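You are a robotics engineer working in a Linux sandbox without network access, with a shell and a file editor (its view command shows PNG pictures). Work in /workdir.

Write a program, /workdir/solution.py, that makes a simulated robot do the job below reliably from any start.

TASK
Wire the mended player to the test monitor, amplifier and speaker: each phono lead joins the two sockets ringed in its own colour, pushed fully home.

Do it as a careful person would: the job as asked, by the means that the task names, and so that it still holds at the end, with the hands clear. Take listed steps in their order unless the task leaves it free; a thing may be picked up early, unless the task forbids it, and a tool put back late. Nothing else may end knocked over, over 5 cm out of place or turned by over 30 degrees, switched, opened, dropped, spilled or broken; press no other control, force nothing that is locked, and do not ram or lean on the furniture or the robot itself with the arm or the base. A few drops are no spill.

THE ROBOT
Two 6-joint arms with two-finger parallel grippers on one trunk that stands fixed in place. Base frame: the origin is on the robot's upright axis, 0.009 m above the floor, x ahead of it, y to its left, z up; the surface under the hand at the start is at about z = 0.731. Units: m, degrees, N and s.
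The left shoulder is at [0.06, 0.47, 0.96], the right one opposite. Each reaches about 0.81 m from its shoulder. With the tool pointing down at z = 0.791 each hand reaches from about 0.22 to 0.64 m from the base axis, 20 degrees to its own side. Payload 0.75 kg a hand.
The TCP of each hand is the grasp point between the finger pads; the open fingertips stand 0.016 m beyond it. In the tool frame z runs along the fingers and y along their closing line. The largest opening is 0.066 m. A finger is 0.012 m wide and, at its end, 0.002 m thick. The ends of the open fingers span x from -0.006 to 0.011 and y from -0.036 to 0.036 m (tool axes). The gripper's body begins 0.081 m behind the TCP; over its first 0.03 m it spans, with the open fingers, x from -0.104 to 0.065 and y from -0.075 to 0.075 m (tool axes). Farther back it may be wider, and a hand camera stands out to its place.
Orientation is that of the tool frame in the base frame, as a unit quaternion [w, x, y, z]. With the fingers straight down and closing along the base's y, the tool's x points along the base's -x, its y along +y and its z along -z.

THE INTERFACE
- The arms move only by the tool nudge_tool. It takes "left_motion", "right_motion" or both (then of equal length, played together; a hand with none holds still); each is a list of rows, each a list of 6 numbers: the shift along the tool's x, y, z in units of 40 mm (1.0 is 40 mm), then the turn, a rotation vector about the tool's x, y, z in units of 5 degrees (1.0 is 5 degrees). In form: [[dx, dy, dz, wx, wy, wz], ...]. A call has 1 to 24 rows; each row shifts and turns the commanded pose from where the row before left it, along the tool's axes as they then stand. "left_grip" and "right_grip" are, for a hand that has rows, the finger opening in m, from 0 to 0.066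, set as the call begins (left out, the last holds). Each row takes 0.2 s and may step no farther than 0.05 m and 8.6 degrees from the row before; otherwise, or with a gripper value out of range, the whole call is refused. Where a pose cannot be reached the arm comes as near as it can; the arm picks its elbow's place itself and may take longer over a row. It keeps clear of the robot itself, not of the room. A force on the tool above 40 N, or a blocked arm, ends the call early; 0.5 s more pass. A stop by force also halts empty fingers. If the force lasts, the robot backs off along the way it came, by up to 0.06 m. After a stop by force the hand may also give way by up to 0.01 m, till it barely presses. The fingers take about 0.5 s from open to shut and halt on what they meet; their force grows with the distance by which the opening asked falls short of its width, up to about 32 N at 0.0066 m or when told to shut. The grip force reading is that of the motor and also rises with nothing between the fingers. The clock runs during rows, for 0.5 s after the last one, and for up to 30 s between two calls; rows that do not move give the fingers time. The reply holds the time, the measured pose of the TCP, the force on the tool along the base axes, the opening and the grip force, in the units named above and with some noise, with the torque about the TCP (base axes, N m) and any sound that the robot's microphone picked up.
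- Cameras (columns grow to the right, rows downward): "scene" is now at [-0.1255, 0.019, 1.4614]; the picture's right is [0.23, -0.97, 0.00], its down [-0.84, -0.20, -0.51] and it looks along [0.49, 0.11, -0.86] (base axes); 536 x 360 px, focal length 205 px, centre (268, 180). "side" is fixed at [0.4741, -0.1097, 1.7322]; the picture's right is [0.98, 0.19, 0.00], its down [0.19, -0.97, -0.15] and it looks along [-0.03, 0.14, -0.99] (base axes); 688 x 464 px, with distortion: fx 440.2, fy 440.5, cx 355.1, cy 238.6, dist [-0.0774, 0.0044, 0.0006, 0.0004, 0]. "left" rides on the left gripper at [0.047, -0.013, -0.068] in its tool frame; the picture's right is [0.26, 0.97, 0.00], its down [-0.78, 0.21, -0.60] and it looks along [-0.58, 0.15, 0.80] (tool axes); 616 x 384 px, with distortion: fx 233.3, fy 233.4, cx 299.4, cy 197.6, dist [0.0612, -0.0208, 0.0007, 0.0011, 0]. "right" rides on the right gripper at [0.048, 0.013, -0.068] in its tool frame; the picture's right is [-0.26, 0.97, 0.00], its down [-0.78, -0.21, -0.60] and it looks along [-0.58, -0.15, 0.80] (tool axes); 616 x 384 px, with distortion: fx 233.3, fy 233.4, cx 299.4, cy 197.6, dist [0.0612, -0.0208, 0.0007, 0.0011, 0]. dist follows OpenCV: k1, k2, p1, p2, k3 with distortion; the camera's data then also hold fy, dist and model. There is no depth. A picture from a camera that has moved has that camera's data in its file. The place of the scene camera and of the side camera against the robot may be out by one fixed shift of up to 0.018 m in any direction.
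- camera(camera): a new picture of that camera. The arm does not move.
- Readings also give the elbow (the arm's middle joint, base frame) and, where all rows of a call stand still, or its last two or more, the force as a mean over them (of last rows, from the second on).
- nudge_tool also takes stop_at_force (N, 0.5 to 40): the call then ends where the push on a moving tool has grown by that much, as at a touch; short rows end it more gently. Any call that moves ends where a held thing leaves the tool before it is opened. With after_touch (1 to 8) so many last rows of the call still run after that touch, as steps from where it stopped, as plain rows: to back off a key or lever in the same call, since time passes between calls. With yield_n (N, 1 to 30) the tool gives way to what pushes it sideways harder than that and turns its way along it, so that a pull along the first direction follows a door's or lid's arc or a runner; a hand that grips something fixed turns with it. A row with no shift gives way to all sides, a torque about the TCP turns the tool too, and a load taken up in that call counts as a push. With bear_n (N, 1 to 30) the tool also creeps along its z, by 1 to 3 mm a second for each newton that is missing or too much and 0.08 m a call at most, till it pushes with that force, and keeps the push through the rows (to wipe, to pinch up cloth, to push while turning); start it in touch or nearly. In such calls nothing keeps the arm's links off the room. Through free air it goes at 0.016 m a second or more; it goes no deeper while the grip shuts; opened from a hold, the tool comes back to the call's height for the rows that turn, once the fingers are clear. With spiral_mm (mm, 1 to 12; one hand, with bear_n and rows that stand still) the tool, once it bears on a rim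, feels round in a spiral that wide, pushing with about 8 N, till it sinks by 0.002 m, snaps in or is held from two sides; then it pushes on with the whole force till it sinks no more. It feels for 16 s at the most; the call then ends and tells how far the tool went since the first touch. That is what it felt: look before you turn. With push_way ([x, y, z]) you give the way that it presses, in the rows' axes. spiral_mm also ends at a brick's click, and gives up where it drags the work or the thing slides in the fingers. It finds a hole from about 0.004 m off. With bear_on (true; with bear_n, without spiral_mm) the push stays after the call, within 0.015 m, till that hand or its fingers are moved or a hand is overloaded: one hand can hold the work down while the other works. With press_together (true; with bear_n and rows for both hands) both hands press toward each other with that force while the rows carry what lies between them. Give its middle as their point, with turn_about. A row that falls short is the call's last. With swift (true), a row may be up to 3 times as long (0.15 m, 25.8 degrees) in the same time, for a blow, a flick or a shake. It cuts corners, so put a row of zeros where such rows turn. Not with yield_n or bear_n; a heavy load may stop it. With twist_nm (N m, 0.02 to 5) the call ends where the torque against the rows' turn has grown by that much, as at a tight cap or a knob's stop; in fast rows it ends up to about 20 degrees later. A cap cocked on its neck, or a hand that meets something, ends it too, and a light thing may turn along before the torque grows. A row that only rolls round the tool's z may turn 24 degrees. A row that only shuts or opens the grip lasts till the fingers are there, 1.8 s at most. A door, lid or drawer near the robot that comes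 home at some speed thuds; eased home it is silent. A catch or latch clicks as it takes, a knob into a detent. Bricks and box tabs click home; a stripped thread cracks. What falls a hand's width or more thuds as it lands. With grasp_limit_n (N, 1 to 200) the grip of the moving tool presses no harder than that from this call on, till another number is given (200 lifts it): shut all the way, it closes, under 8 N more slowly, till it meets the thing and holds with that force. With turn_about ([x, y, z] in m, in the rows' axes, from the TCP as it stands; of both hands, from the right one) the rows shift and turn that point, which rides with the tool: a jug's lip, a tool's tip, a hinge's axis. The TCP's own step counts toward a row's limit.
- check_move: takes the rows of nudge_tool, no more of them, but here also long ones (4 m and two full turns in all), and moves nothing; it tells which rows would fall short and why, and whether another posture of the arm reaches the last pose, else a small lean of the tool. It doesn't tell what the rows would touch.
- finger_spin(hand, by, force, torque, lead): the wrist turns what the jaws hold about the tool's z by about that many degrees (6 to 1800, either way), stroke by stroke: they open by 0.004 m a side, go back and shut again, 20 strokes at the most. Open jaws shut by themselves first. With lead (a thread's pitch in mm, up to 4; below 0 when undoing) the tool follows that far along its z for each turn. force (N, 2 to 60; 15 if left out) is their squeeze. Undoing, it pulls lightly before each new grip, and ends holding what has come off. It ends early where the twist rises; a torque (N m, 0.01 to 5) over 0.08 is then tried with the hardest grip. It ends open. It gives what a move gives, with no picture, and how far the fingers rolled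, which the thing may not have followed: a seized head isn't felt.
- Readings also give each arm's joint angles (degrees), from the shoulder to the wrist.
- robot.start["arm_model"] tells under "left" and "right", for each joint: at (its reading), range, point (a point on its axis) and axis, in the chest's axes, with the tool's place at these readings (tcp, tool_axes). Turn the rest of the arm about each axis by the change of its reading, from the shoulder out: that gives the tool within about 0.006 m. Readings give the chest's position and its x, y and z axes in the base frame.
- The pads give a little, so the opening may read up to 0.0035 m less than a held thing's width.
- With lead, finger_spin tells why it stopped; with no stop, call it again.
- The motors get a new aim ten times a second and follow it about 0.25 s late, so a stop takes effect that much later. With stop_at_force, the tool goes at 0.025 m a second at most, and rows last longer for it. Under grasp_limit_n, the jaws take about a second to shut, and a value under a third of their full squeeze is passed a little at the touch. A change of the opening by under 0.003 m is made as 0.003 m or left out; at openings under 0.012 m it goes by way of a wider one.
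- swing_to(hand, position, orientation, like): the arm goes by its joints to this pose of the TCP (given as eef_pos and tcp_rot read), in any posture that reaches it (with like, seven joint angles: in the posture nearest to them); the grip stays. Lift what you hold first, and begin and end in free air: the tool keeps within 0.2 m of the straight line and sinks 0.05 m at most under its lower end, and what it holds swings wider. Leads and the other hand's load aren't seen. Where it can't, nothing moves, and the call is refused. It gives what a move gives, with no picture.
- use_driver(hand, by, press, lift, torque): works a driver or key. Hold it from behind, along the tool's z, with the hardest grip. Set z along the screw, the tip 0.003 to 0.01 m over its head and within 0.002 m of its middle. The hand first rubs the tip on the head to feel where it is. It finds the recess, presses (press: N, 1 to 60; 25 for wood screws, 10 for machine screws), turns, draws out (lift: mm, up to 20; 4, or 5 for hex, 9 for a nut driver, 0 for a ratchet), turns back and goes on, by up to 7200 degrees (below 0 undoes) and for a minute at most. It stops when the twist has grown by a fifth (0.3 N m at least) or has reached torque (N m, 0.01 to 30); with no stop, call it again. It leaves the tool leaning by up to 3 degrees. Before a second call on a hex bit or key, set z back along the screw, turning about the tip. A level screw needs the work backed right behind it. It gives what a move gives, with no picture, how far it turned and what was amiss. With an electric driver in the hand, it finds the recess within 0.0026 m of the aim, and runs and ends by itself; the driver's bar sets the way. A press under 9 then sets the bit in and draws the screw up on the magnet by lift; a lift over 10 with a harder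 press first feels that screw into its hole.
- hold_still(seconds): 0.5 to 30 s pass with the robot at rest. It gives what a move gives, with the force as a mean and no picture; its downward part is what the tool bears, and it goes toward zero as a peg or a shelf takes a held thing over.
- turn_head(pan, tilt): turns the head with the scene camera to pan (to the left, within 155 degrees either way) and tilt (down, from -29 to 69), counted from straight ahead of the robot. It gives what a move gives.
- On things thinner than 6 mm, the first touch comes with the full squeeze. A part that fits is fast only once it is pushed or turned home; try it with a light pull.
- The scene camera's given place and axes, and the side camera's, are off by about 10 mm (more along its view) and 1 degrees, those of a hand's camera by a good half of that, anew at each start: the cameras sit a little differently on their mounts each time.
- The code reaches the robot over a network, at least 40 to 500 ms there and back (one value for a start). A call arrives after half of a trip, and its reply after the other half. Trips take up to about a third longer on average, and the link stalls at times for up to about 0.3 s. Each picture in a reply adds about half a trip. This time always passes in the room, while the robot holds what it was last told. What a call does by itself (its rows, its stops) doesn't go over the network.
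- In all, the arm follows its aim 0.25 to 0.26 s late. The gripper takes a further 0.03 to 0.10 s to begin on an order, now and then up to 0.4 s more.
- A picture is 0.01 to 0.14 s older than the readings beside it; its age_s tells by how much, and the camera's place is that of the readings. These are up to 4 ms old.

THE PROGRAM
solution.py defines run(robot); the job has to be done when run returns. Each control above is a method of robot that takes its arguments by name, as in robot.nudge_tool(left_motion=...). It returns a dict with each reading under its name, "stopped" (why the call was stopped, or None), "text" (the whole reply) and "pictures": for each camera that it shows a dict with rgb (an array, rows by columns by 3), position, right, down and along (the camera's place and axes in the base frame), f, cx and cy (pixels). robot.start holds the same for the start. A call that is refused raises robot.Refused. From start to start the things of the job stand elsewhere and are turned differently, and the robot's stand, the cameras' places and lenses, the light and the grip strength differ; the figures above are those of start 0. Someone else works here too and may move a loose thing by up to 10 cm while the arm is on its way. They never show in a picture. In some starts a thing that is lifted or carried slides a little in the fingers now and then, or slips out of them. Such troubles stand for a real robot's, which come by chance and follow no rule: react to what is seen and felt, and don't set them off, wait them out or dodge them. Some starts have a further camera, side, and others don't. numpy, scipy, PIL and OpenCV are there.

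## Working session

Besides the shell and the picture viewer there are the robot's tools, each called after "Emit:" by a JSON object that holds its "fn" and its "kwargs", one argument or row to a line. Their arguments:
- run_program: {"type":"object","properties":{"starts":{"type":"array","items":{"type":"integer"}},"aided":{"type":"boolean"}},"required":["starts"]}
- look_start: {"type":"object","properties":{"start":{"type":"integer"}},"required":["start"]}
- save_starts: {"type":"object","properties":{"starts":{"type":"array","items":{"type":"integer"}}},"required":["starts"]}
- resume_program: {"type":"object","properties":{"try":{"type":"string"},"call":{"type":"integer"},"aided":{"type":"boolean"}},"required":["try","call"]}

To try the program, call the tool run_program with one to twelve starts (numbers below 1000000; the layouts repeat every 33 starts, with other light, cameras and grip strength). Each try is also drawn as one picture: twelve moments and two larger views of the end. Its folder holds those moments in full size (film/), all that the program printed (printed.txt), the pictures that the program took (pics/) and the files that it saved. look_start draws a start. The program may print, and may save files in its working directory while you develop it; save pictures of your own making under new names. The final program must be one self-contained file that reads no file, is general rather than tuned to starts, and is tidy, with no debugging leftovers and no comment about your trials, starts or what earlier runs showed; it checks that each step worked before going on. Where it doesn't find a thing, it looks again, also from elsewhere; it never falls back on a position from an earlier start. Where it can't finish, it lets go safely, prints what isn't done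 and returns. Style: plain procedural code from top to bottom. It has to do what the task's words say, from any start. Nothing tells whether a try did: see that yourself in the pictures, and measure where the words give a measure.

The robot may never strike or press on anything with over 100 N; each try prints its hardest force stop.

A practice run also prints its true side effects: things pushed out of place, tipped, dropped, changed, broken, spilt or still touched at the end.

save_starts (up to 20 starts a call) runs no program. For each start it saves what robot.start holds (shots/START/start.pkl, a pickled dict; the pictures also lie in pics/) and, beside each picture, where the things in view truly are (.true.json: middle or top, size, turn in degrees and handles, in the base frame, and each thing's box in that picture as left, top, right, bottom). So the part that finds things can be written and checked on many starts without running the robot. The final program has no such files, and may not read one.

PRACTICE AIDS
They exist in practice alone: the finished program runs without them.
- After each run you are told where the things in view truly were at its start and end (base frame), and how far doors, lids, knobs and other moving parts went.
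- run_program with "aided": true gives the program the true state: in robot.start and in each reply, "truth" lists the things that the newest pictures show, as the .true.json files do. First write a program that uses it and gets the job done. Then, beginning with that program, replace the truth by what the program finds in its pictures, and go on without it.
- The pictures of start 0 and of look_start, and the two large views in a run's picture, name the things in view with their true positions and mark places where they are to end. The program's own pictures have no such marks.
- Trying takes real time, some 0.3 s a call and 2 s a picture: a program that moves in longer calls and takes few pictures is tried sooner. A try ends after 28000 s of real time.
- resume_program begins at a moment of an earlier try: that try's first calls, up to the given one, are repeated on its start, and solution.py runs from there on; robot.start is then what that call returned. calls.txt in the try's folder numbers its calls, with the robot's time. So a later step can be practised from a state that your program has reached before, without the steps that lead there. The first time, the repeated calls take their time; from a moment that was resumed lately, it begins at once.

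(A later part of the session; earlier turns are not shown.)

```bash
cd /workdir && cat dev/p6_handling.py
```

```text
# ---------------------------------------------------- picking up and laying down

def way_out(hand, joints, opening):
    """The free way up from a low posture: straight up if there is room, else aslant."""
    tcp, axes = forward(hand, joints)
    ways = np.array([[x, 0, 0.045] for x in (0, -0.015, 0.015, -0.035, 0.035, 0.06)])
    return max(ways, key=lambda way: min(0.012, clearances(
        hand, np.linspace(joints, moved(hand, joints, tcp + way, axes), 5)[1:], opening).min()))


def measure_lying(views, plug, within):
    """A lying plug as the newest of these close views shows it, or None. Older ones add depth if it has lain still."""
    shots = [(view, camera_pose(view)) for view in views]
    near = [found for found in find_plugs(views[-1], [plug["colour"]])
            if length(found["centre"] - plug["centre"]) < within and found["axis"] @ plug["axis"] > 0.9]
    spread = [0.01, 0.01, 0.0005, 0.3, 0.02, 0.3]
    newest = max((fit_plug(shots[-1:], guess, spread, (0.004, 0.003, 0.002, 0.001)) for guess in [plug] + near),
                 key=lambda fit: fit["share"])
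    together = fit_plug(shots, newest, [0.01, 0.01, 0.001, 0.3, 0.01, 0.5])
    DEBUG(" look", len(near), (together["centre"] - plug["centre"]) * 1000, (together["centre"][2] - BENCH["table"]) * 1000, (together["axis"] - plug["axis"]) * 57, newest["share"], together["share"], together["halo"], views[-1]["opening"])
    seen = together if together["share"] > newest["share"] - 0.15 else newest
    sound = seen["share"] > 0.4 and seen["axis"] @ plug["axis"] > 0.9 and seen["centre"][2] > BENCH["table"] + 0.002
    return seen if sound and length(seen["centre"] - plug["centre"]) < within else None


def in_room(view, held):
    """A held plug's centre and axis in the base frame when this picture was taken."""
    tcp, axes = corrected(view["hand"], ARM[view["hand"]]["errors"], view["joints"], view["tcp"], view["axes"])
    return tcp + axes @ held["centre"], axes @ held["axis"]


def measure_held(view, held):
    """The plug between the fingers, in the tool frame, allowing for its having slid or tilted."""
    frame, fits = plug_frame(held["axis"]), []
    for ahead, up, pitch in ((0, 0, 0), (0.005, 0, 0), (-0.005, 0, 0), (0, 0, 0.3), (0, 0, -0.3),
                             (0, 0.003, 0), (0, -0.003, 0)):
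        guess = dict(held, centre=held["centre"] + [ahead, 0, up] @ frame, axis=direction(0, pitch) @ frame)
        fits.append(fit_plug([(view, ARM[view["hand"]]["mount"])], guess, [0.001, 0.0005, 0.001, 0.01, 0.05, 0.4]))
        if fits[0]["share"] > 0.8:
            break
    f = max(fits, key=lambda fit: fit["share"] + 0.12 * (fit is fits[0])); DEBUG(" held", (f["centre"] - held["centre"]) * 1000, (f["axis"] - held["axis"]) * 57, f["share"], f["halo"], len(fits))
    return max(fits, key=lambda fit: fit["share"] + 0.12 * (fit is fits[0]))


def well_held(held, lean):
    """Whether a plug sits in the fingers squarely enough to be pushed in."""
    axes = tool_axes(0, lean)
    ahead, _, up = axes @ (held["centre"] - FINGERTIP)
    return -0.007 < ahead < 0.011 and -0.002 < up < 0.008 and (axes @ held["axis"])[0] > np.cos(np.radians(16))


def let_go(robot, hand, opening=AJAR):
    """Open the fingers and lift them away."""
    drive(robot, hand, [], opening, pause=2)
    tcp, axes = tool_pose(hand)
    step_to(robot, hand, tcp + way_out(hand, true_joints(hand), opening), axes, stride=0.012)


def fitting_pose(pick, plug):
    """The tool's pose round a plug that may be propped up at one end, tilted with it as far as there is room."""
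    hand, more = pick["hand"], (tilt_of(plug) - pick["tilt"]).clip(-15, 15) * np.cos(np.radians(pick["turn"]))
    # One that hangs in the air would be squeezed out below the fingertips, so it is taken deeper.
    if plug["centre"][2] > BENCH["table"] + 0.025:
        plug = dict(plug, centre=plug["centre"] - 0.004 * UP)
    for share in (1, 0.7, 0.4, 0):
        pose = grip_pose(plug, pick["lean"] + pick["tilt"] + share * more, pick["turn"], pick["roll"])
        if clearances(hand, moved(hand, pick["joints"], *pose), pick["opening"]).min() > 0.009:
            break
    return pose


def close_in(robot, pick):
    """From above a lying plug, bring the fingers down on both sides of its barrel. Gives it as last seen, or None.

    They come down shut and open just over the barrel, so that cords which hang above it stay outside them."""
    hand, plug = pick["hand"], pick["plug"]
    drive(robot, hand, [], AJAR, pause=1)
    views = [take_picture(robot, hand)]
    seen = measure_lying(views, plug, 0.025)
    if not seen and not plug["awkward"] and not failed_grips(plug):
        return None
    plug = seen or plug
    tcp, axes = fitting_pose(pick, plug)
    drive(robot, hand, [], 0.0, pause=1)
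    settle(robot, hand, tcp + 0.015 * UP, axes, 0.0025, rounds=3)
    drive(robot, hand, [], pick["opening"], pause=1)
    for within, stops in ((0.012, ((0.013, 0.001, 3), (0, 0.0015, 4))), (0.008, ((0, 0.003, 2),))):
        views.append(take_picture(robot, hand))
        plug = measure_lying(views, plug, within) or plug
        tcp, axes = fitting_pose(pick, plug)
        for height, tolerance, rounds in stops:
            if not settle(robot, hand, tcp + height * UP, axes, tolerance, rounds):
                return plug
            DEBUG(" at", height, (tool_pose(hand)[0] - tcp - height * UP) @ plug_frame(plug["axis"]).T * 1000, ARM[hand]["force"])
    return plug


def pick_up(robot, pick):
    """Take a lying plug by its barrel and lift it. Gives how it is held, or None."""
    hand, joints = pick["hand"], pick["joints"]
    out, (tcp, axes) = way_out(hand, joints, AJAR), forward(hand, joints)
    take_turn(robot, hand)
    plug = travel(robot, hand, moved(hand, joints, tcp + out, axes), 0.0) and close_in(robot, pick)
    if not plug:
        return None
    drive(robot, hand, [], 0.0, pause=2)
    DEBUG(" shut", ARM[hand]["opening"] * 1000, ARM[hand]["force"])
    if not EMPTY < ARM[hand]["opening"] < OVERFULL:
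        let_go(robot, hand, pick["opening"])
        return None
    tcp, axes = tool_pose(hand)
    held = dict(plug, centre=(plug["centre"] - tcp) @ axes * [1, 0, 1], axis=unit(plug["axis"] @ axes * [1, 0, 1]))
    step_to(robot, hand, tcp + out, axes, stride=0.012)
    if ARM[hand]["opening"] < EMPTY:
        let_go(robot, hand)
        return None
    seen = measure_held(take_picture(robot, hand), held)
    return seen if seen["share"] > 0.55 else held


def go_over(robot, spot, wary=True):
    """Carry the held plug to just above a place where it is to lie."""
    hand, (tcp, axes) = spot["hand"], forward(spot["hand"], spot["joints"])
    above = moved(hand, spot["joints"], tcp + way_out(hand, spot["joints"], AJAR), axes)
    return travel(robot, hand, above, wary=wary)


def lay_down(robot, pick, spot, height):
    """Let the held plug go at this height over a spot or, if a cord holds it back, halfway back to where it lay."""
    hand, plug = pick["hand"], pick["plug"]
    if (ARM[hand]["snagged"] or not spot or not go_over(robot, spot)) and ARM[hand]["opening"] > SHUT:
        TRIED["snags"] += [plug["colour"]] * ARM[hand]["snagged"]
        halfway = plug["centre"] + (tool_pose(hand)[0] - plug["centre"]) * [0.5, 0.5, 0]
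        spots = pick_options(dict(plug, centre=halfway), [(hand, pick["lean"], pick["turn"], pick["roll"])])
        spot = min(spots, key=lambda option: swing(pick["joints"], option["joints"]), default=pick)
        go_over(robot, spot, wary=False)
    if ARM[hand]["opening"] > SHUT:
        tcp, axes = forward(hand, spot["joints"])
        settle(robot, hand, tcp + height * UP, axes, 0.003)
    else:
        TRIED["snags"].append(plug["colour"])
    let_go(robot, hand)


def speaker_moved(view):
    """Whether a picture shows the speaker's ring well off its place."""
    place = socket_pose(SOCKETS[-1])[0]
    sight = unit(place - camera_pose(view)[0])
    DEBUG(" speaker", [length(np.cross(ring_position(ring) - place, sight)) * 1000 // 1 for ring in find_rings(view) if ring["colour"] == "blue"])
    return any(0.018 < length(np.cross(ring_position(ring) - place, sight)) < 0.07
               for ring in find_rings(view) if ring["colour"] == SOCKET_COLOUR[-1])


def draw_out(robot, hand, plug):
    """Draw a held lead upward till it is free. That takes the device's weight off it instead of dragging it.

    False if the device comes along, for it mustn't tilt far."""
    arm, slack, strained, given_up = ARM[hand], 0, 0, False
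    near_speaker = length(plug["entry"] - socket_pose(SOCKETS[-1])[0]) < 0.15
    starts = reaches(hand, *over_entry(hand, plug["entry"], DRAW_RISES[0]), AJAR)
    path = [min(starts, key=lambda start: start[0] + swing(true_joints(hand), start[1]))[1]]
    if not travel(robot, hand, path[0], wary=bool(BENCH["filled"])):
        return False
    for rise in DRAW_RISES[1:]:
        tcp, axes = over_entry(hand, plug["entry"], rise)
        if any(length(tcp - seat) > 0.36 for seat in seats(plug["colour"])):
            break
        path.append(moved(hand, path[-1], tcp, axes))
        if not drive(robot, hand, np.linspace(*path[-2:], 5)[1:] - arm["errors"][:6], pause=2):
            break
        DEBUG(" draw", rise, lag(hand) * 1000, arm["force"])
        slack = slack + 1 if lag(hand)[2] < 0.0065 and rise > plug["run"] + 0.02 else 0
        strained += lag(hand)[2] > 0.026
        given_up = strained == 5 or near_speaker and speaker_moved(take_picture(robot, hand))
        # Near the top, slack may only mean that the other plug has slipped under the device.
        if given_up or slack == 3 and rise < 0.45:
            break
    drive(robot, hand, np.linspace(arm["aim"], path[-5:][0] - arm["errors"][:6], 12)[1:])
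    return not given_up


# -------------------------------------------------------------- plugging in

# Where the pin's tip is held, from its socket: back, toward the arm's own side and up.
TO_SEE_RING = np.array([[0.019, 0.022, 0.065], [0.019, 0.035, 0.09], [0.019, -0.04, 0.07], [0.045, 0.01, 0.1]])
TO_SEE_PLUG = np.array([[0.014, 0.024, 0.002], [0.014, -0.032, 0.002], [0.04, 0.015, 0.002]])


def push_pose(push, place, held, short):
    """The tool's pose with the held plug in line with the socket, the barrel's centre this far from the ring."""
    way = direction(socket_pose(push["socket"])[1])
    axes = tool_axes(heading_of(way), push["lean"], push["roll"])
    axes = from_rotvec(np.cross(axes @ held["axis"], way)) @ axes
    return place - short * way - axes @ held["centre"], axes


def posture_at(push, place, held, offset):
    """The posture with the pin's tip this far from its socket, or None if there is no room for it."""
    hand, (tcp, axes) = push["hand"], push_pose(push, place, held, PIN_TIP)
    way, left = axes @ held["axis"], axes[:, 1]
    joints = moved(hand, push["joints"], tcp + offset @ np.array([-way, SIDE[hand] * left, np.cross(way, left)]), axes)
    return joints if clearances(hand, joints, OVERFULL)[:len(GRIPPER)].min() > 0 else None


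def views_round(robot, push, place, held, offsets):
    """Pictures, one at a time, with the held plug at these offsets from its socket."""
    hand = push["hand"]
    for offset in offsets:
        joints = posture_at(push, place, held, offset)
        if joints is not None and travel(robot, hand, joints):
            yield take_picture(robot, hand)
        if ARM[hand]["snagged"] or ARM[hand]["opening"] < EMPTY:
            break


def line_up(robot, push, held):
    """Bring the pin just in front of its socket. Gives the socket's place and the held plug, or None."""
    hand, socket = push["hand"], push["socket"]
    for view in views_round(robot, push, socket_pose(socket)[0], held, TO_SEE_RING):
        follow_devices([view])
        expected, shots = socket_pose(socket)[0], [(view, in_room(view, held))]
        guesses = [expected] + [ring_position(ring) for ring in find_rings(view) if ring["colour"] == held["colour"]]
        fits = [fit_socket(shots, socket, guess) for guess in guesses if length(guess - expected) < 0.04]
        support, place, _ = max(fits, key=lambda fit: min(fit[0], 25))
        DEBUG(" ring", (place - expected) * 1000, support, len(guesses))
        if support >= 18:
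            break
    else:
        return None
    # The plug is measured against the plain front, since the ring behind it would pass for part of it.
    for view in views_round(robot, push, place, held, TO_SEE_PLUG):
        seen = measure_held(view, held)
        if seen["share"] > 0.55:
            break
    else:
        return None
    if not well_held(seen, push["lean"]) or posture_at(push, place, seen, [SEATED - PIN_TIP, 0, 0]) is None:
        DEBUG(" badly held", well_held(seen, push["lean"]))
        return None
    settle(robot, hand, *push_pose(push, place, seen, PIN_TIP + 0.012), 0.002)
    shots += [(near, in_room(near, seen)) for near in (view, take_picture(robot, hand))]
    place = fit_socket(shots, socket, place)[1]
    DEBUG(" ring", (place - expected) * 1000)
    settle(robot, hand, *push_pose(push, place, seen, PIN_TIP + 0.007), 0.001, rounds=10)
    return (place, seen) if ARM[hand]["opening"] > EMPTY else None


def push_home(robot, hand, home, way):
    """Push straight toward this place of the TCP, then ease off. Gives the outcome:
    "home" if the plug snapped in, "missed" if the pin didn't enter, "tipped" if the hand lurched, or else "stuck".

    The soft arm would sag under a plain push, so travel that fails to happen is turned into
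    the joint deflections that give a force along the way alone."""
    arm, stride = ARM[hand], 0.002
    slopes = jacobian(hand, true_joints(hand))[:3]
    per_newton = way @ slopes / STIFFNESS
    give = way @ slopes @ per_newton
    snaps, load, asked, steps_left, outcome = arm["snaps"], 0.0, 0.0, 12, "stuck"
    depth = (tool_pose(hand)[0] - home) @ way
    for step in range(90):
        off = tool_pose(hand)[0] - home
        gained, depth = off @ way - depth, off @ way
        ahead, *sways = (joint_step(hand, true_joints(hand), line, np.zeros(3)) for line in plug_frame(way))
        short = max(asked - gained, -load * give) if step > 1 else 0
        load += short / give
        firm = load > 27 or length(arm["force"]) > 33
        steps_left -= 4 * (arm["snaps"] > snaps) + firm
        if depth < -0.0075 and (load > 13 or abs(off[2]) > 0.0045):
            outcome = "missed"
        elif gained > 0.008 or abs(off[2]) > 0.0045:
            outcome = "tipped"
        KEEP('push', hand=hand, depth=depth + 0.011, aside=off - depth * way, way=way, est=load, snapped=arm["snaps"] > snaps)
        if outcome != "stuck" or steps_left <= 0 or depth > 0.025:
            break
        asked = 0 if firm else stride
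        steer = 0.4 * (plug_frame(way)[1:] @ off * [load < 4, 1]) @ sways
        aim = arm["aim"] + (asked - short) * ahead + short / give * per_newton - steer
        if step == 0:
            arm["preload"] = STICTION * np.clip(2 * ahead, -1, 1)
        if load > 4:
            sway = sways[step % 2] * (0.0007 + 0.00004 * load)
            done = drive(robot, hand, aim + np.outer([1, 1, -1, -1, 0], sway), pause=1)
        else:
            done = drive(robot, hand, [aim], pause=1, lead=0)
        if not done:
            break
    DEBUG(" pushed", step, depth * 1000, load, arm["force"], "home" if arm["snaps"] > snaps else outcome)
    ease_off(robot, hand)
    return "home" if arm["snaps"] > snaps else outcome


def look_at_socket(view, socket, swivel=0.1):
    """What a picture shows of a socket: "empty", "filled" or None if it is unclear.

    Also gives how far a plug stands proud, and notes where the device now is, for a push may have turned it."""
    follow_devices([view])
    (expected, yaw), camera, colour = socket_pose(socket), camera_pose(view), SOCKET_COLOUR[socket]
    way = direction(yaw)
    if any(ring["colour"] == colour and length(ring_position(ring) - expected) < 0.025 for ring in find_rings(view)):
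        return "empty", 0

    def standing(place, spread):
        guesses = [dict(colour=colour, centre=place - (SEATED + run) * way, axis=way, halo=0)
                   for run in (0, 0.005, 0.01, -0.005)]
        return max((fit_plug([(view, camera)], guess, spread) for guess in guesses), key=lambda fit: fit["share"])

    for aside in (0, 0.007, -0.007, 0.014, -0.014):
        plug = standing(expected + aside * plug_frame(way)[1], [0.005, 0.005, 0.0005, 0.03, 0.02, 0.4])
        if plug["share"] > 0.45:
            break
    else:
        DEBUG(" socket", socket, "no plug", SEAT(socket))
        return None, 0
    support, place, heading = max((fit_socket([(view, (plug["centre"], plug["axis"]))], socket, guess, swivel)
                                   for guess in (expected, plug["centre"] + SEATED * way)), key=lambda fit: fit[0])
    plug = standing(place, [0.005, 0.0003, 0.00005, 0.01, 0.005, 0.4])
    proud = (place - plug["centre"]) @ way - SEATED
    DEBUG(" socket", socket, (place - expected) * 1000, (heading - yaw) * 57.3, support, "proud", proud * 1000, plug["share"], SEAT(socket))
    if support < 15 or plug["share"] < 0.4:
        return None, 0
    turned = support > 24 and abs(heading - yaw) > 0.04
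    BENCH["devices"][SOCKET_DEVICE[socket]] = device_pose(socket, place, heading if turned else yaw)
    return "filled", proud


def grip_in_socket(robot, socket, proud):
    """Shut the fingers squarely round a plug that stands proud of its socket. Gives the hand, or None."""
    push = min(push_options(socket), key=lambda option: option["cost"], default=None)
    if not push:
        return None
    hand, leaned = push["hand"], tool_axes(0, push["lean"])
    TRIED["pushes"].append((socket, hand, push["lean"]))
    held = dict(centre=FINGERTIP + [0.003, 0, 0.004] @ leaned, axis=leaned[0])
    tcp, axes = push_pose(push, socket_pose(socket)[0], held, SEATED + proud)
    take_turn(robot, hand)
    if not travel(robot, hand, moved(hand, push["joints"], tcp + 0.035 * UP, axes), AJAR):
        return None
    look_at_socket(take_picture(robot, hand), socket)
    settle(robot, hand, *push_pose(push, socket_pose(socket)[0], held, SEATED + proud), 0.001)
    drive(robot, hand, [], 0.0, pause=2)
    DEBUG(" regrip", ARM[hand]["opening"] * 1000); take_picture(robot, hand)
    return hand


def press_in(robot, socket, proud):
    """Push a plug that is in its socket once more, and note how it then sits."""
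    was_home = BENCH["filled"].pop(socket, None) == "home"
    hand = grip_in_socket(robot, socket, proud)
    BENCH["filled"][socket] = "stuck"
    if not hand:
        return
    way, opening = direction(socket_pose(socket)[1]), ARM[hand]["opening"]
    snapped = EMPTY < opening < OVERFULL and push_home(robot, hand, tool_pose(hand)[0] + proud * way, way) == "home"
    let_go(robot, hand)
    seen, proud = look_at_socket(take_picture(robot, hand), socket)
    if seen == "empty" or not seen and opening < SHUT:
        del BENCH["filled"][socket]
    elif snapped or was_home and seen and proud < 0.001:
        BENCH["filled"][socket] = "home"


def plug_in(robot, push, held):
    """Push the held plug into its socket and let go. False if it didn't enter and is still held, or was lost."""
    hand, socket = push["hand"], push["socket"]
    way = direction(socket_pose(socket)[1])
    lined_up = line_up(robot, push, held)
    if not lined_up:
        return False
    home, axes = push_pose(push, *lined_up, SEATED)
    outcome = push_home(robot, hand, home, way)
    if outcome == "tipped":
        # Backing off with a plug that is in after all would drag the device along.
        seen = measure_held(take_picture(robot, hand), lined_up[1])
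        outcome = "stuck" if seen["share"] > 0.4 and well_held(seen, push["lean"]) else "missed"
    if outcome == "missed":
        step_to(robot, hand, tool_pose(hand)[0] - 0.02 * way, axes)
        DEBUG(" missed"); take_picture(robot, hand)
        return False
    # A device that was pushed back lies as far beyond its old place as the hand went.
    slid = max((tool_pose(hand)[0] - home) @ way - 0.003, 0)
    BENCH["devices"][SOCKET_DEVICE[socket], :2] += (lined_up[0] - socket_pose(socket)[0] + slid * way)[:2]
    let_go(robot, hand)
    BENCH["filled"][socket] = outcome
    if look_at_socket(take_picture(robot, hand), socket)[0] == "empty":
        del BENCH["filled"][socket]
    return True
```

```bash
cd /workdir && cat dev/p3_plugs.py
```

```text
# --------------------------------------------------------------- the plugs

# A plug is given by the centre of its coloured barrel and the axis along which its pin points.
BARREL_RADIUS, BARREL_HALF, NECK_RADIUS, PIN_TIP = 0.0062, 0.012, 0.0043, 0.030
CHAMFER = 0.0006
# How far the middle of the barrel stands from the ring when the plug is home.
SEATED = 0.019
# Finger openings for looking round, for seeing or letting go of a plug, and for going down beside one.
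WIDE, AJAR, NARROW = 0.066, 0.028, 0.017
# The least and the most that the opening reads on a barrel, and the most with nothing at all in the fingers.
EMPTY, OVERFULL, SHUT = 0.0085, 0.0135, 0.002
FINGERTIP = np.array([0.004, 0, 0.016])
MAT_CORNER, MAT_STEP = np.array([0.1, -0.6]), 0.002


def finger_points(opening):
    """Corners of the two fingers in the tool frame."""
    corners = np.array([[-0.001, 0, 0.016], [0.009, 0, 0.016], [-0.001, 0.002, 0.016], [0.009, 0.002, 0.016],
                        [-0.013, 0.004, -0.015], [-0.002, 0.003, -0.015], [0.016, 0.016, -0.015],
                        [-0.025, 0.006, -0.05], [-0.025, 0.025, -0.05], [-0.013, 0.006, -0.05], [0.028, 0.03, -0.05]])
    return (corners + [0, opening / 2, 0]) * np.array([[[1, 1, 1]], [[1, -1, 1]]])


def visible(view):
    """1 where the hand's own fingers hide nothing. The far one can't hide a plug that they hold."""
    if "visible" not in view:
        mount = ARM[view["hand"]]["mount"]
        mask = np.zeros(view["rgb"].shape[:2], np.uint8)
        mask[3:-3, 3:-3] = 1
        for finger, side in zip(pixels(view, mount, finger_points(view["opening"])), (1, -1)):
            if view["opening"] > 0.016 or side * mount[0][1] > 0.004:
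                cv2.fillConvexPoly(mask, cv2.convexHull(np.int32(finger.round())), 0)
        view["visible"] = mask
    return view["visible"]


def colour_image(view, colour):
    """The strength of a colour, whether in light or shade."""
    if colour not in view:
        view[colour] = strength(view["rgb"], colour) / (cv2.GaussianBlur(view["rgb"], (0, 0), 0.7).max(2) + 0.2)
    return view[colour]


def edge_image(view, colour):
    """An image that falls at the edge of a colour. White differs from a grey front in brightness alone."""
    if (colour, "edge") not in view:
        brightness = 0.3 * np.log(strength(view["rgb"], colour).clip(0.15) + 0.15) if colour == "white" else 0
        view[colour, "edge"] = colour_image(view, colour).clip(-0.1, 0.3) + brightness
    return view[colour, "edge"]


def barrel_outline(eye, centre, axis):
    """Points round the barrel's colour as seen from the eye, and the outline's direction there."""
    ahead = (eye - centre) @ axis
    outward = eye - centre - ahead * axis
    frame = np.array([unit(outward), np.cross(axis, unit(outward)), axis])
    limb = np.arccos(min(BARREL_RADIUS / length(outward), 0.9))
    points, ways = [], []
    for end in (1, -1):
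        for run in np.linspace(-0.8, 0.8, 9):
            points.append([BARREL_RADIUS * np.cos(limb), end * BARREL_RADIUS * np.sin(limb), run * BARREL_HALF])
            ways.append([0, 0, -end])
        radius, inset = (NECK_RADIUS, 0) if end * ahead > BARREL_HALF else (BARREL_RADIUS, CHAMFER)
        for angle in limb * np.linspace(-0.7, 0.7, 7):
            points.append([radius * np.cos(angle), radius * np.sin(angle), end * (BARREL_HALF - inset)])
            ways.append([-end * np.sin(angle), end * np.cos(angle), 0])
    return centre + points @ frame, ways @ frame


def fit_plug(shots, plug, spread, reaches=(0.003, 0.002, 0.001)):
    """A plug fitted to its barrel's edges in (view, camera) pairs, with the share of the edges that fit.

    The spread tells how far it may shift ahead, to the left and up, how far it may swing to the left
    and up, and how much its halo may change: the pixels by which its colour bleeds outward."""
    frame = plug_frame(plug["axis"])

    def pose(x):
        return plug["centre"] + x[:3] @ frame, unit(np.r_[1, x[3:5]] @ frame)

    def misfit(x):
        return plug["halo"] + x[5] + np.concatenate([
            ((pixels(view, camera, barrel_outline(camera[0], *pose(x))[0]) - found) * normals).sum(1)[usable]
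            for (view, camera), (found, normals, usable) in zip(shots, edges)])

    x = np.zeros(6)
    for reach in reaches:
        edges, in_sight = [], 0
        for view, camera in shots:
            points, ways = barrel_outline(camera[0], *pose(x))
            outline = pixels(view, camera, points)
            normals = unit(pixels(view, camera, points + 1e-4 * ways) - outline)[:, ::-1] * [1, -1]
            clear = sample(visible(view), outline + np.multiply.outer([0, 2], normals)).min(0) > 0
            span = max(round(reach * view["lens"][0, 0] / length(plug["centre"] - camera[0])), 3)
            found, steepness = find_edges(edge_image(view, plug["colour"]), outline, normals, span)
            edges.append((find_edges(view["rgb"], found, normals, 2)[0], normals, clear & (steepness > 0.05)))
            in_sight += max(clear.sum(), 20)
        x = least_squares(lambda x: np.r_[misfit(x), 0.5 * x / spread], x,
                          loss="soft_l1", f_scale=0.5, x_scale="jac", max_nfev=8).x
    return dict(plug, centre=pose(x)[0], axis=pose(x)[1], halo=plug["halo"] + x[5],
                share=np.sum(abs(misfit(x)) < 0.9) / in_sight * (abs(plug["halo"] + x[5]) < 1.3))


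def plug_frame(axis):
    """Rows: ahead, left and up for a plug with this axis."""
    left = unit(np.cross(UP, axis))
    return np.array([axis, left, np.cross(axis, left)])


def gap_to_devices(points):
    """Level distance from the devices, which count as reaching back without end."""
    gaps = []
    for (x, y, yaw), width in zip(BENCH["devices"], DEVICE_WIDTH):
        local = (points - [x, y, 0]) @ about("z", yaw)
        gaps.append(np.hypot(np.maximum(-local[..., 0], 0), np.maximum(abs(local[..., 1]) - width / 2 - 0.02, 0)))
    return np.min(gaps, 0)


def mat_grid(height):
    """Points over the free part of the bench, at this height above it."""
    x, y = MAT_CORNER[:, None, None] + MAT_STEP * np.mgrid[:280, :600]
    return np.stack([x, y, 0 * x + BENCH["table"] + height], -1)


def thin_image(view, colour, size=41):
    """The strength of a colour in things that are less than so many pixels wide."""
    return cv2.morphologyEx(colour_image(view, colour).clip(0), cv2.MORPH_TOPHAT, np.ones((size, size)))


def seats(colour):
    """The middles of the plugs of this colour that are in their sockets."""
    poses = [socket_pose(socket) for socket in BENCH["filled"] if SOCKET_COLOUR[socket] == colour]
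    return [place - SEATED * direction(yaw) for place, yaw in poses]


def behind_seated(eye, colour, point):
    """Whether a plug of this colour that is in its socket lies on the line of sight to the point."""
    return any(length(np.cross(seat - eye, unit(point - eye))) < 0.013 for seat in seats(colour))


def probe(image, view, plug, offsets):
    """An image's values at points ahead of, left of and above the middle of a lying plug."""
    points = plug["centre"] + np.array(offsets) @ plug_frame(plug["axis"])
    return sample(image, pixels(view, camera_pose(view), points)[None])[0]


def tail_score(view, plug):
    """How well a black sleeve and a cord show behind the barrel; next to nothing if there is no sleeve."""
    light = probe(view["rgb"], view, plug, [[0.007, 0, 0], [-0.007, 0, 0], [-0.016, 0, 0.002], [-0.019, 0, 0.002]])
    barrel, sleeve = light.max(1).clip(0.01, 1).reshape(2, 2).sum(1)
    cord = probe(colour_image(view, plug["colour"]), view, plug,
                 list(itertools.product((-0.034, -0.04), np.linspace(-0.006, 0.006, 7), [-0.001])))
    return max(0.75 - sleeve / barrel, 0.01) * (0.2 + 5 * cord.reshape(2, -1).max(1).clip(0, 0.2).mean())


def colour_of(view, plug):
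    """The colour of a barrel, if it has one. Glare makes any of them look a little white."""
    tints = [probe(colour_image(view, colour), view, plug, [[0.007, 0, 0], [-0.007, 0, 0]]).mean()
             - 0.2 * (colour == "white") for colour in COLOURS]
    return COLOURS[np.argmax(tints)] if max(tints) > 0.03 else None


def on_mat(view, plug):
    """Whether the green mat shows on at least one side of a barrel."""
    red, green, _ = probe(view["rgb"], view, plug, np.outer([-0.013, -0.01, 0.01, 0.013], [0, 1, 0])).T
    return any(green > 1.1 * red)


def crowding(view, plug):
    """From 0 to 1: how much of the leads lies where the fingers would go round a plug."""
    leads = np.float32(np.max([thin_image(view, colour) for colour in COLOURS], 0) > 0.1) * visible(view)
    sides = list(itertools.product(np.linspace(-0.012, 0.009, 8), (-0.015, -0.012, 0.012, 0.015), [-0.002]))
    return min(6 * probe(leads, view, plug, sides).mean(), 1)


def find_plugs(view, colours):
    """The plugs of these colours that lie on the bench in this picture."""
    camera, grid = camera_pose(view), mat_grid(BARREL_RADIUS)
    spots = pixels(view, camera, grid)
    in_sight = sample(visible(view), spots) * (gap_to_devices(grid) > 0.004) * (unit(camera[0] - grid)[..., 2] > 0.4)
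    frames = np.array([plug_frame(direction(heading)) for heading in np.radians(np.arange(0, 360, 6))])
    cross = np.array([[0.007, 0, 0], [-0.007, 0, 0], [0, 0.01, 0], [0, -0.01, 0]])
    sleeve = np.array([[-0.016, 0, 0.002], [-0.019, 0, 0.002]])
    plugs = []
    for colour in colours:
        thick = cv2.erode(sample(thin_image(view, colour), spots) * in_sight, np.ones((3, 3)))
        thick = cv2.GaussianBlur(thick.clip(0, 0.4), (0, 0), 2.5)
        for spot in grid[(thick > 0.05) & (thick == cv2.dilate(thick, np.ones((7, 7))))]:
            tints = sample(colour_image(view, colour), pixels(view, camera, spot + cross @ frames))
            light = sample(view["rgb"], pixels(view, camera, spot + sleeve @ frames)).max(2)
            scores = tints.clip(0, 0.3) @ [1, 1, -1, -1] - light.clip(0, 1).sum(1)
            plug = fit_plug([(view, camera)], dict(colour=colour, centre=spot, axis=frames[scores.argmax(), 0], halo=0),
                            [0.01, 0.01, 0.0002, 0.5, 0.005, 0.03])
            plug = max(plug, dict(plug, axis=-plug["axis"]), key=lambda plug: tail_score(view, plug))
            if (plug["share"] > 0.6 and tail_score(view, plug) > 0.02 and on_mat(view, plug)
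                    and colour_of(view, plug) == colour and not behind_seated(camera[0], colour, plug["centre"])
                    and probe(visible(view), view, plug, [*cross[:2], sleeve[0]]).all()):
                doubt = length(plug["centre"] - camera[0]) - 0.3 * (plug["share"] + tail_score(view, plug))
                plugs.append(dict(plug, doubt=doubt, crowded=crowding(view, plug), awkward=False))
    return plugs


def fit_in_space(shots, colour, centre):
    """A plug near this point that may lie any way, fitted in several pictures."""
    guesses = [dict(colour=colour, centre=centre, axis=direction(*angles), halo=0)
               for angles in itertools.product(np.arange(0, 3, 0.52), (-0.8, 0, 0.8))]
    spread = [0.005, 0.005, 0.005, 0.4, 0.4, 0.2]
    plug = max((fit_plug(shots, guess, spread, (0.005, 0.003, 0.002, 0.001)) for guess in guesses),
               key=lambda fit: fit["share"] * (fit["centre"][2] > BENCH["table"] + 0.002))
    return max(plug, dict(plug, axis=-plug["axis"]), key=lambda end: sum(tail_score(view, end) for view, _ in shots))


def barrel_votes(view, colour, points):
    """1 for the points where a picture shows something of this colour that is as thick as a barrel."""
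    camera, votes = camera_pose(view), []
    inside = cv2.distanceTransform(np.uint8(thin_image(view, colour) > 0.06), cv2.DIST_L2, 3)
    for layer in points:
        spots = pixels(view, camera, layer)
        radius = (sample(inside, spots) - 1) * length(layer - camera[0]) / view["lens"][0, 0]
        votes.append(np.interp(radius, [0.002, 0.005, 0.009, 0.012], [-0.2, 1, 1, 0]) * sample(visible(view), spots))
    return np.float16(votes)


def search_space(views, colour, known, least_tail):
    """A plug that is propped up or partly hidden, found where many views agree on it, as a list of one or none."""
    points = mat_grid(0)[::2, ::2] + np.arange(BARREL_RADIUS, 0.07, 0.004)[:, None, None, None] * UP
    votes = [barrel_votes(view, colour, points) for view in views]
    total = np.float32(sum(votes)) * (gap_to_devices(points[0]) > 0.006)
    taken = [socket_pose(socket)[0] - [back, aside, 0] for socket in SOCKETS if SOCKET_COLOUR[socket] == colour
             for back in (0, SEATED) for aside in (-0.01, 0.01)]
    taken += [plug["centre"] for plug in known if plug["colour"] == colour]
    for _ in range(4):
        for place in taken:
            total *= length(points - place) > 0.02
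        best = np.unravel_index(total.argmax(), total.shape)
        if total[best] < 1.1:
            break
        shots = sorted(((view, camera_pose(view)) for view, vote in zip(views, votes) if vote[best] > 0),
                       key=lambda shot: length(shot[1][0] - points[best]))[:3]
        plug = fit_in_space(shots, colour, points[best])
        DEBUG(" search", colour, plug["centre"] * 1000, plug["axis"], total.max(), plug["share"], [round(float(tail_score(view, plug)), 2) for view, _ in shots])
        if (plug["share"] > 0.5 and all(length(plug["centre"] - place) > 0.012 for place in taken)
                and any(on_mat(view, plug) and colour_of(view, plug) == colour for view, _ in shots)
                and np.mean([tail_score(view, plug) for view, _ in shots]) > least_tail):
            plug["centre"][2] = max(plug["centre"][2], BENCH["table"] + BARREL_RADIUS)
            return [dict(plug, doubt=1, crowded=crowding(shots[0][0], plug), awkward=True)]
        taken.append(points[best])
    return []


def fit_socket(shots, socket, place, swivel=0.001):
    """Fit a ring to what shows of its outline past the fingers and a plug, in (view, plug) pairs.

    Gives the number of edge points that fit in the worst view, the ring's place, and the socket's
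    heading, which may have changed by about the swivel."""
    yaw = socket_pose(socket)[1]
    frame = plug_frame(direction(yaw))
    turn = np.linspace(0, 2 * np.pi, 48, endpoint=False)
    circle = np.c_[0 * turn, np.cos(turn), np.sin(turn)] @ frame
    cameras, masks = [camera_pose(view) for view, _ in shots], []
    for (view, (centre, axis)), camera in zip(shots, cameras):
        body = np.vstack([centre + run * axis + radius * circle for run, radius in (
            (-0.04, 0.003), (-BARREL_HALF, BARREL_RADIUS), (BARREL_HALF, BARREL_RADIUS), (PIN_TIP, 0.002))])
        mask = np.ones(view["rgb"].shape[:2], np.uint8)
        fingers = pixels(view, ARM[view["hand"]]["mount"], finger_points(view["opening"]))
        for shape in (pixels(view, camera, body), *fingers):
            cv2.fillConvexPoly(mask, cv2.convexHull(np.int32(shape.round())), 0)
        masks.append(cv2.erode(mask, np.ones((5, 5))))

    def outline(x, view, camera, more=0.0):
        return pixels(view, camera, place + x[:3] @ frame + (RING_RADIUS + x[3] + more) * circle @ about("z", -x[4]))

    def misfits(x):
        return [((outline(x, view, camera) - found) * normals).sum(1)[usable]
                for (view, _), camera, (found, normals, usable) in zip(shots, cameras, edges)]

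    x = np.zeros(5)
    for reach in (6, 4, 3):
        edges = []
        for (view, _), camera, mask in zip(shots, cameras, masks):
            points = outline(x, view, camera)
            normals = unit(outline(x, view, camera, 0.001) - points)
            found, steepness = find_edges(edge_image(view, SOCKET_COLOUR[socket]), points, normals, reach)
            edges.append((find_edges(strength(view["rgb"], SOCKET_COLOUR[socket]), found, normals, 2)[0], normals,
                          (sample(mask, np.array([points, found])).min(0) > 0) & (steepness > 0.04)))
        x = least_squares(lambda x: np.concatenate(misfits(x) + [x / [0.004, 0.004, 0.002, 0.0003, swivel]]),
                          x, loss="soft_l1", f_scale=0.4, x_scale="jac", max_nfev=10).x
    return min(np.sum(abs(misfit) < 0.7) for misfit in misfits(x)), place + x[:3] @ frame, yaw + x[4]


# ------------------------------------------------------ the bench from above

def top_view(views):
    """Several pictures blended into one of the mat, with a pixel for each point of its grid."""
    grid = mat_grid(0.003)
    total, weights = 0 * grid, 1e-6
    for view in views:
        camera = camera_pose(view)
        spots, steepness = pixels(view, camera, grid), unit(camera[0] - grid)[..., 2]
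        weight = (sample(visible(view), spots) * (steepness > 0.3) * steepness ** 4)[..., None]
        total, weights = total + weight * sample(view["rgb"], spots), weights + weight
    return dict(rgb=np.float32(total / weights))


def sample_top(image, points):
    return sample(image, (points[..., 1::-1] - MAT_CORNER[::-1]) / MAT_STEP)


def cord_entry(top, plug):
    """Follow a plug's cord. Gives the place where it runs under a device, or None, and the free length."""
    image = thin_image(top, plug["colour"], 9).clip(0, 0.3)
    point, heading = plug["centre"] - 0.03 * plug["axis"], heading_of(-plug["axis"])
    turns, unseen = np.radians(np.arange(-30, 31, 5)), 0
    for run in np.arange(0.03, 0.3, 0.005):
        if gap_to_devices(point) < 0.001:
            return point, run
        ahead = point + np.outer([0.004, 0.008, 0.012], [1, 0, 0]) @ about("z", -heading - turns)
        scores = sample_top(image, ahead).mean(1) * (1 - 0.3 * turns ** 2)
        unseen = 0 if scores.max() > 0.04 else unseen + 1
        if unseen > 3:
            break
        heading += 0 if unseen else turns[scores.argmax()]
        point = point + 0.005 * direction(heading)
    return None, 0.4
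```

```bash
cd /workdir && cat dev/p4_moves.py && cat dev/load.py && cat dev/ed.py
```

```text
# ------------------------------------------------------- moving among things

# Corners of the gripper's body in the tool frame: bracket, finger rail, camera and motor.
GRIPPER = np.array([[x, y * side, z] for side in (-1, 0, 1) for x, y, z in (
    (-0.062, 0.022, -0.081), (-0.100, 0.022, -0.096), (-0.111, 0.022, -0.117), (-0.075, 0.022, -0.140),
    (-0.022, 0.075, -0.070), (0.028, 0.075, -0.070), (-0.022, 0.075, -0.100), (0.028, 0.075, -0.100),
    (-0.026, 0.058, -0.070), (0.030, 0.058, -0.070), (0.003, 0.075, -0.070), (0.003, 0.075, -0.100),
    (-0.035, 0.040, -0.070), (0.035, 0.040, -0.070), (-0.035, 0.040, -0.100), (0.035, 0.040, -0.100),
    (0.047, 0.022, -0.060), (0.066, 0.022, -0.076), (0.060, 0.022, -0.095),
    (-0.030, 0.030, -0.140), (0.030, 0.030, -0.140), (-0.035, 0.035, -0.180), (0.035, 0.035, -0.180))])
PLATE = (np.array([-0.1, 0, 0.803]), 0.0, np.array([0.29, 0.8, 0.031]))
# The side wall's place along the row of devices.
WALL_PLACE = -0.7


def on_bench(out, along):
    """The point of the mat this far out from the row of devices and this far along it."""
    x, y, yaw = BENCH["row"]
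    return [x, y, BENCH["table"]] + about("z", yaw) @ [-out, along, 0]


def gap(points):
    """Distance from the robot's own plate, the side wall, the devices and the plugs already in them."""
    boxes = [PLATE, (on_bench(0, WALL_PLACE - 1), BENCH["row"][2], np.ones(3))]
    for (x, y, yaw), width, height in zip(BENCH["devices"], DEVICE_WIDTH, DEVICE_HEIGHT):
        boxes.append(([x, y, BENCH["table"]] + 0.1 * direction(yaw), yaw, [0.1, width / 2, height]))
    for socket in BENCH["filled"]:
        place, yaw = socket_pose(socket)
        boxes.append((place - 0.025 * direction(yaw), yaw, [0.025, 0.006, 0.006]))
    beyond = np.array([abs((points - middle) @ about("z", yaw)) - half for middle, yaw, half in boxes])
    return np.min(length(np.maximum(beyond, 0)) + np.minimum(beyond.max(-1), 0), 0)


def clearances(hand, joints, opening, shift=0):
    """How far points of the arm stay from everything; the fingers alone may reach down to the mat."""
    elbow, wrist, tcp, axes = chain(hand, joints)
    in_tool = np.vstack([GRIPPER, *finger_points(opening), ARM[hand]["pin"]])
    points = tcp[..., None, :] + in_tool @ np.swapaxes(axes, -1, -2) + shift
    above = points[..., 2] - BENCH["table"] + 0.02 * (np.arange(len(in_tool)) >= len(GRIPPER))
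    forearm = gap(np.linspace(wrist, elbow, 8, axis=-2) + shift) - 0.04
    return np.concatenate([np.minimum(gap(points), above), forearm], -1)


def moved(hand, joints, tcp, axes):
    """The joint angles near these that put the tool at this pose."""
    for _ in range(8):
        now_tcp, now_axes = forward(hand, joints)
        step = joint_step(hand, joints, tcp - now_tcp, to_rotvec(axes @ now_axes.T))
        joints = np.clip(joints + step / max(1, 4 * abs(step).max()), JOINT_MIN, JOINT_MAX)
    return joints


def glide(hand, start, goal):
    """Joint angles that take the TCP along a straight line; the forearm rolls while the wrist is bent."""
    ends = forward(hand, np.array([start, goal]))[0]
    count = 2 + int(max(length(ends[1] - ends[0]) / 0.025, abs(goal - start).max() / 0.1))
    path, line = np.linspace(start, goal, count), np.linspace(*ends, count)
    progress = np.cumsum(np.r_[0, np.clip(abs(path[1:, 4] + path[:-1, 4]), 0.1, 0.6) ** 2])
    path += np.outer((progress / progress[-1] - np.linspace(0, 1, count)) * (goal - start)[3], [0, 0, 0, 1, 0, -1])
    for _ in range(5):
        tcp = forward(hand, path[:, None] + 1e-5 * np.eye(4, 6) * [1, 1, 1, 0, 0, 0])[0]
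        slopes = (tcp[:, :3] - tcp[:, 3:]) / 1e-5
        path[:, :3] += np.linalg.solve(slopes @ np.swapaxes(slopes, 1, 2) + 0.002 * np.eye(3),
                                       slopes @ (line - tcp[:, 3])[..., None])[..., 0]
        path = np.clip(path, np.minimum(JOINT_MIN, start), np.maximum(JOINT_MAX, start))
    return path


def route(hand, goal, opening):
    """Aims for the motors that lead to a posture, no higher and no farther back than need be.

    The path is laid out in the angles as they read, since by those the robot finds its way through a straight wrist."""
    offsets, shift = ARM[hand]["errors"][:6], ARM[hand]["errors"][6:9]
    start, goal = ARM[hand]["angles"] + offsets, shifted(hand, goal - offsets, -shift) + offsets
    wanted = clearances(hand, np.array([start, goal]), opening, shift).min(0).clip(max=0.035)
    tried = []
    for rise, back in ((0, 0), (0.04, 0), (0.04, 0.04), (0.08, 0), (0.08, 0.07), (0.14, 0), (0.14, 0.1), (0.22, 0.06)):
        stops = [start, goal]
        if rise:
            for joints in (start, goal):
                tcp, axes = forward(hand, joints)
                via = [max(tcp[0] - back, min(tcp[0], 0.28)), tcp[1], max(tcp[2], BENCH["table"] + 0.05 + rise)]
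                stops.insert(-1, moved(hand, joints, np.array(via), axes))
        path = np.vstack([glide(hand, a, b)[1:] for a, b in zip(stops, stops[1:])])
        tried.append((np.max((wanted - clearances(hand, path, opening, shift)) / wanted.clip(0.005)), path))
        if tried[-1][0] < 0.3:
            break
    if min(t[0] for t in tried) > 0.3: DEBUG("route", hand, [round(t[0], 2) for t in tried], np.degrees(goal).round())
    return shifted(hand, cheapest(tried)[1] - offsets, shift)


def tugged(hand):
    """Whether something holds the hand back. The soft first joint shows even a pull too weak to drag a device."""
    arm = ARM[hand]
    return (abs(arm["aim"] - arm["joints"])[0] > 0.04 or length(lag(hand) * [1, 1, 2]) > 0.045
            or length(arm["force"]) > 25)


def carry(robot, hand, aims):
    """Take a held plug through these angles in short legs, giving up if its cord holds it back."""
    arm = ARM[hand]
    for first in range(0, len(aims), 2):
        done = drive(robot, hand, aims[first:first + 2], pause=7 * (first + 2 >= len(aims)))
        KEEP('leg', hand=hand)
        if done and tugged(hand):
            drive(robot, hand, [], pause=6)
            KEEP('leg2', hand=hand)
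        if arm["blocked"] or tugged(hand):
            DEBUG(" snag", np.degrees(arm["aim"] - arm["joints"])[:3], arm["force"]); take_picture(robot, hand)
            arm["snagged"] = True
            ease_off(robot, hand)
        if arm["snagged"] or not done:
            return False
    return True


def travel(robot, hand, goal, grip=None, wary=True):
    """Go to this posture and come to rest there, starting afresh if a move is cut short."""
    arm = ARM[hand]
    holding, arm["snagged"] = wary and grip is None and SHUT < arm["opening"] < OVERFULL, False
    for _ in range(3):
        aims = route(hand, goal, max(arm["opening"], grip or 0))
        if carry(robot, hand, aims) if holding else drive(robot, hand, aims, grip, pause=7):
            if abs(true_joints(hand) - goal).max() > 0.1: DEBUG("off posture", np.degrees(true_joints(hand)), np.degrees(goal))
            return True
        if arm["snagged"] or holding and arm["opening"] < SHUT:
            break
    return False


def reaches(hand, tcp, axes, opening):
    """The free postures for this pose, each with a cost for being cramped, near a limit or straight-wristed."""
    found = []
    for joints in postures(hand, tcp, axes):
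        room = clearances(hand, joints, opening).min()
        margin = np.minimum(joints - JOINT_MIN, JOINT_MAX - joints).min()
        if room > 0.004:
            shortfalls = np.maximum(1 - np.array([room / 0.015, margin / 0.3, abs(joints[4]) / 0.35]), 0)
            found.append((shortfalls @ [3, 1.5, 2], joints))
    return found


def swing(start, goal):
    """A cost for the way between two postures, higher if it passes through a straight wrist."""
    change = goal - start
    return 0.1 * (length(change) + abs(change[3] + change[5])) + 0.5 * (start[4] * goal[4] < 0)


def go_to(robot, hand, poses):
    """Travel to the easiest of these poses, favouring the first, and open wide there. False if none can be reached."""
    options = [(cost + swing(true_joints(hand), joints) + 0.2 * rank, joints)
               for rank, (tcp, axes) in enumerate(poses) for cost, joints in reaches(hand, np.array(tcp), axes, WIDE)]
    if not options or not travel(robot, hand, cheapest(options)[1]):
        return False
    # In free air a large lag can only mean that the command has been lost track of.
    if length(lag(hand)) > 0.013 and clearances(hand, true_joints(hand), WIDE).min() > 0.03:
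        restart_command(hand, robot.hold_still(seconds=1))
        DEBUG(" resync")
    return ARM[hand]["opening"] > WIDE - 0.003 or drive(robot, hand, [], WIDE, pause=2)


def park(robot, hand):
    """Lift a hand clear of the work, on its own side."""
    places = ((0.3, 1.0), (0.3, 1.03), (0.33, 1.07))
    go_to(robot, hand, [([x, 0.4 * SIDE[hand], z], tool_axes(0, 15)) for x, z in places])


def take_turn(robot, hand):
    """Only one arm works over the bench at a time."""
    if BENCH["at work"] not in (hand, None):
        park(robot, BENCH["at work"])
    BENCH["at work"] = hand


def step_to(robot, hand, tcp, axes, gain=1.0, stride=0.006):
    """A short straight move by what the tool is still off this pose."""
    joints = true_joints(hand)
    (now_tcp, now_axes), (model_tcp, model_axes) = tool_pose(hand), forward(hand, joints)
    change = moved(hand, joints, model_tcp + tcp - now_tcp, axes @ now_axes.T @ model_axes) - joints
    count = 1 + int(length(tcp - now_tcp) / stride)
    return drive(robot, hand, ARM[hand]["aim"] + gain * np.outer(np.arange(1, count + 1) / count, change), pause=2)


def settle(robot, hand, tcp, axes, tolerance, rounds=6):
    """Creep up to a pose till the TCP is within the tolerance. False if something is in the way."""
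    first_lag = lag(hand)
    for _ in range(rounds):
        off = length(tcp - tool_pose(hand)[0])
        if off < tolerance:
            break
        step_to(robot, hand, tcp, axes, max(0.5, 1 - 0.001 / off))
        if ARM[hand]["blocked"] or length(lag(hand) - first_lag) > 0.013:
            DEBUG(" settle held back", (lag(hand) - first_lag) * 1000, off * 1000)
            return False
    return True
# exec(open('dev/load.py').read()); E=load('007_start0') -> {call id: entry}; v=use(E[id]) restores ARM/BENCH and gives the view
import pickle,glob,os,sys,time
for _f in sorted(glob.glob('/workdir/dev/p[0-9]*.py')):exec(open(_f).read())
exec(open('/workdir/tmp/plot.py').read())
np.set_printoptions(precision=2,suppress=True,linewidth=200)
DEBUG=KEEP=lambda *a,**k:0
def load(d):
    d=glob.glob('/workdir/runs/'+d.replace(':','_start'))[0];L=pickle.load(open(d+'/log.pkl','rb'))
    F=sorted([f for f in glob.glob(d+'/pics/*.png') if '/000_' not in f and f.endswith(('left.png','right.png'))],key=lambda f:int(os.path.basename(f).split('_')[0]))
    V=[e for e in L if e['kind']=='view']
    for e,f in zip(V,F):e['file']=f
    load.all=L
    return {e['call']:e for e in V}
def use(e,state=None):
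    st=state or e
    for h in HANDS:ARM[h].clear();ARM[h].update(st['arm'][h])
    BENCH.clear();BENCH.update(st['bench']);BENCH['devices']=BENCH['devices'].copy();BENCH.setdefault('row',BENCH['devices'][1].copy())
    raw=cv2.imread(e['file']);return dict(e['view'],rgb=np.float32(raw[:,:,::-1]*e['scale']),raw=raw)
def crop(v,c=None,size=160,zoom=2,marks=(),text=''):
    c=np.round(pixels(v,ARM[v['hand']]['mount'],np.array([0.004,0,0.0135])) if c is None else c)
    im=cv2.resize(cv2.getRectSubPix(v['raw'],(size+1,size+1),tuple(map(float,c))),None,fx=zoom,fy=zoom,interpolation=cv2.INTER_CUBIC)
    for k,m in enumerate(marks):
        for q in np.reshape(m,(-1,2)):cv2.circle(im,tuple(np.round(((q-c+size/2+.5)*zoom-.5)*16).astype(int)),16,[(255,0,255),(255,255,0),(0,255,0)][k%3],-1,16,4)
    im=np.ascontiguousarray(im[::-1,::-1]);cv2.putText(im,f"{v.get('id','')} {text}",(3,12),0,0.42,(255,255,0),1);return im
def sub(f,a,b,n=1):
    f='/workdir/dev/'+f;import glob;f=glob.glob(f+'*')[0]
    s=open(f).read(); assert s.count(a)>=1,(f,a); assert n==0 or s.count(a)==n,(f,a,s.count(a)); open(f,'w').write(s.replace(a,b))
def redef(f,name,new):
    import glob,re;f=glob.glob('/workdir/dev/'+f+'*')[0];s=open(f).read()
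    m=re.search(r'^def %s\(.*?(?=^\n\n\S|\Z)'%name,s,re.S|re.M);assert m,name
    open(f,'w').write(s[:m.start()]+new.strip('\n')+'\n'+s[m.end():])
```

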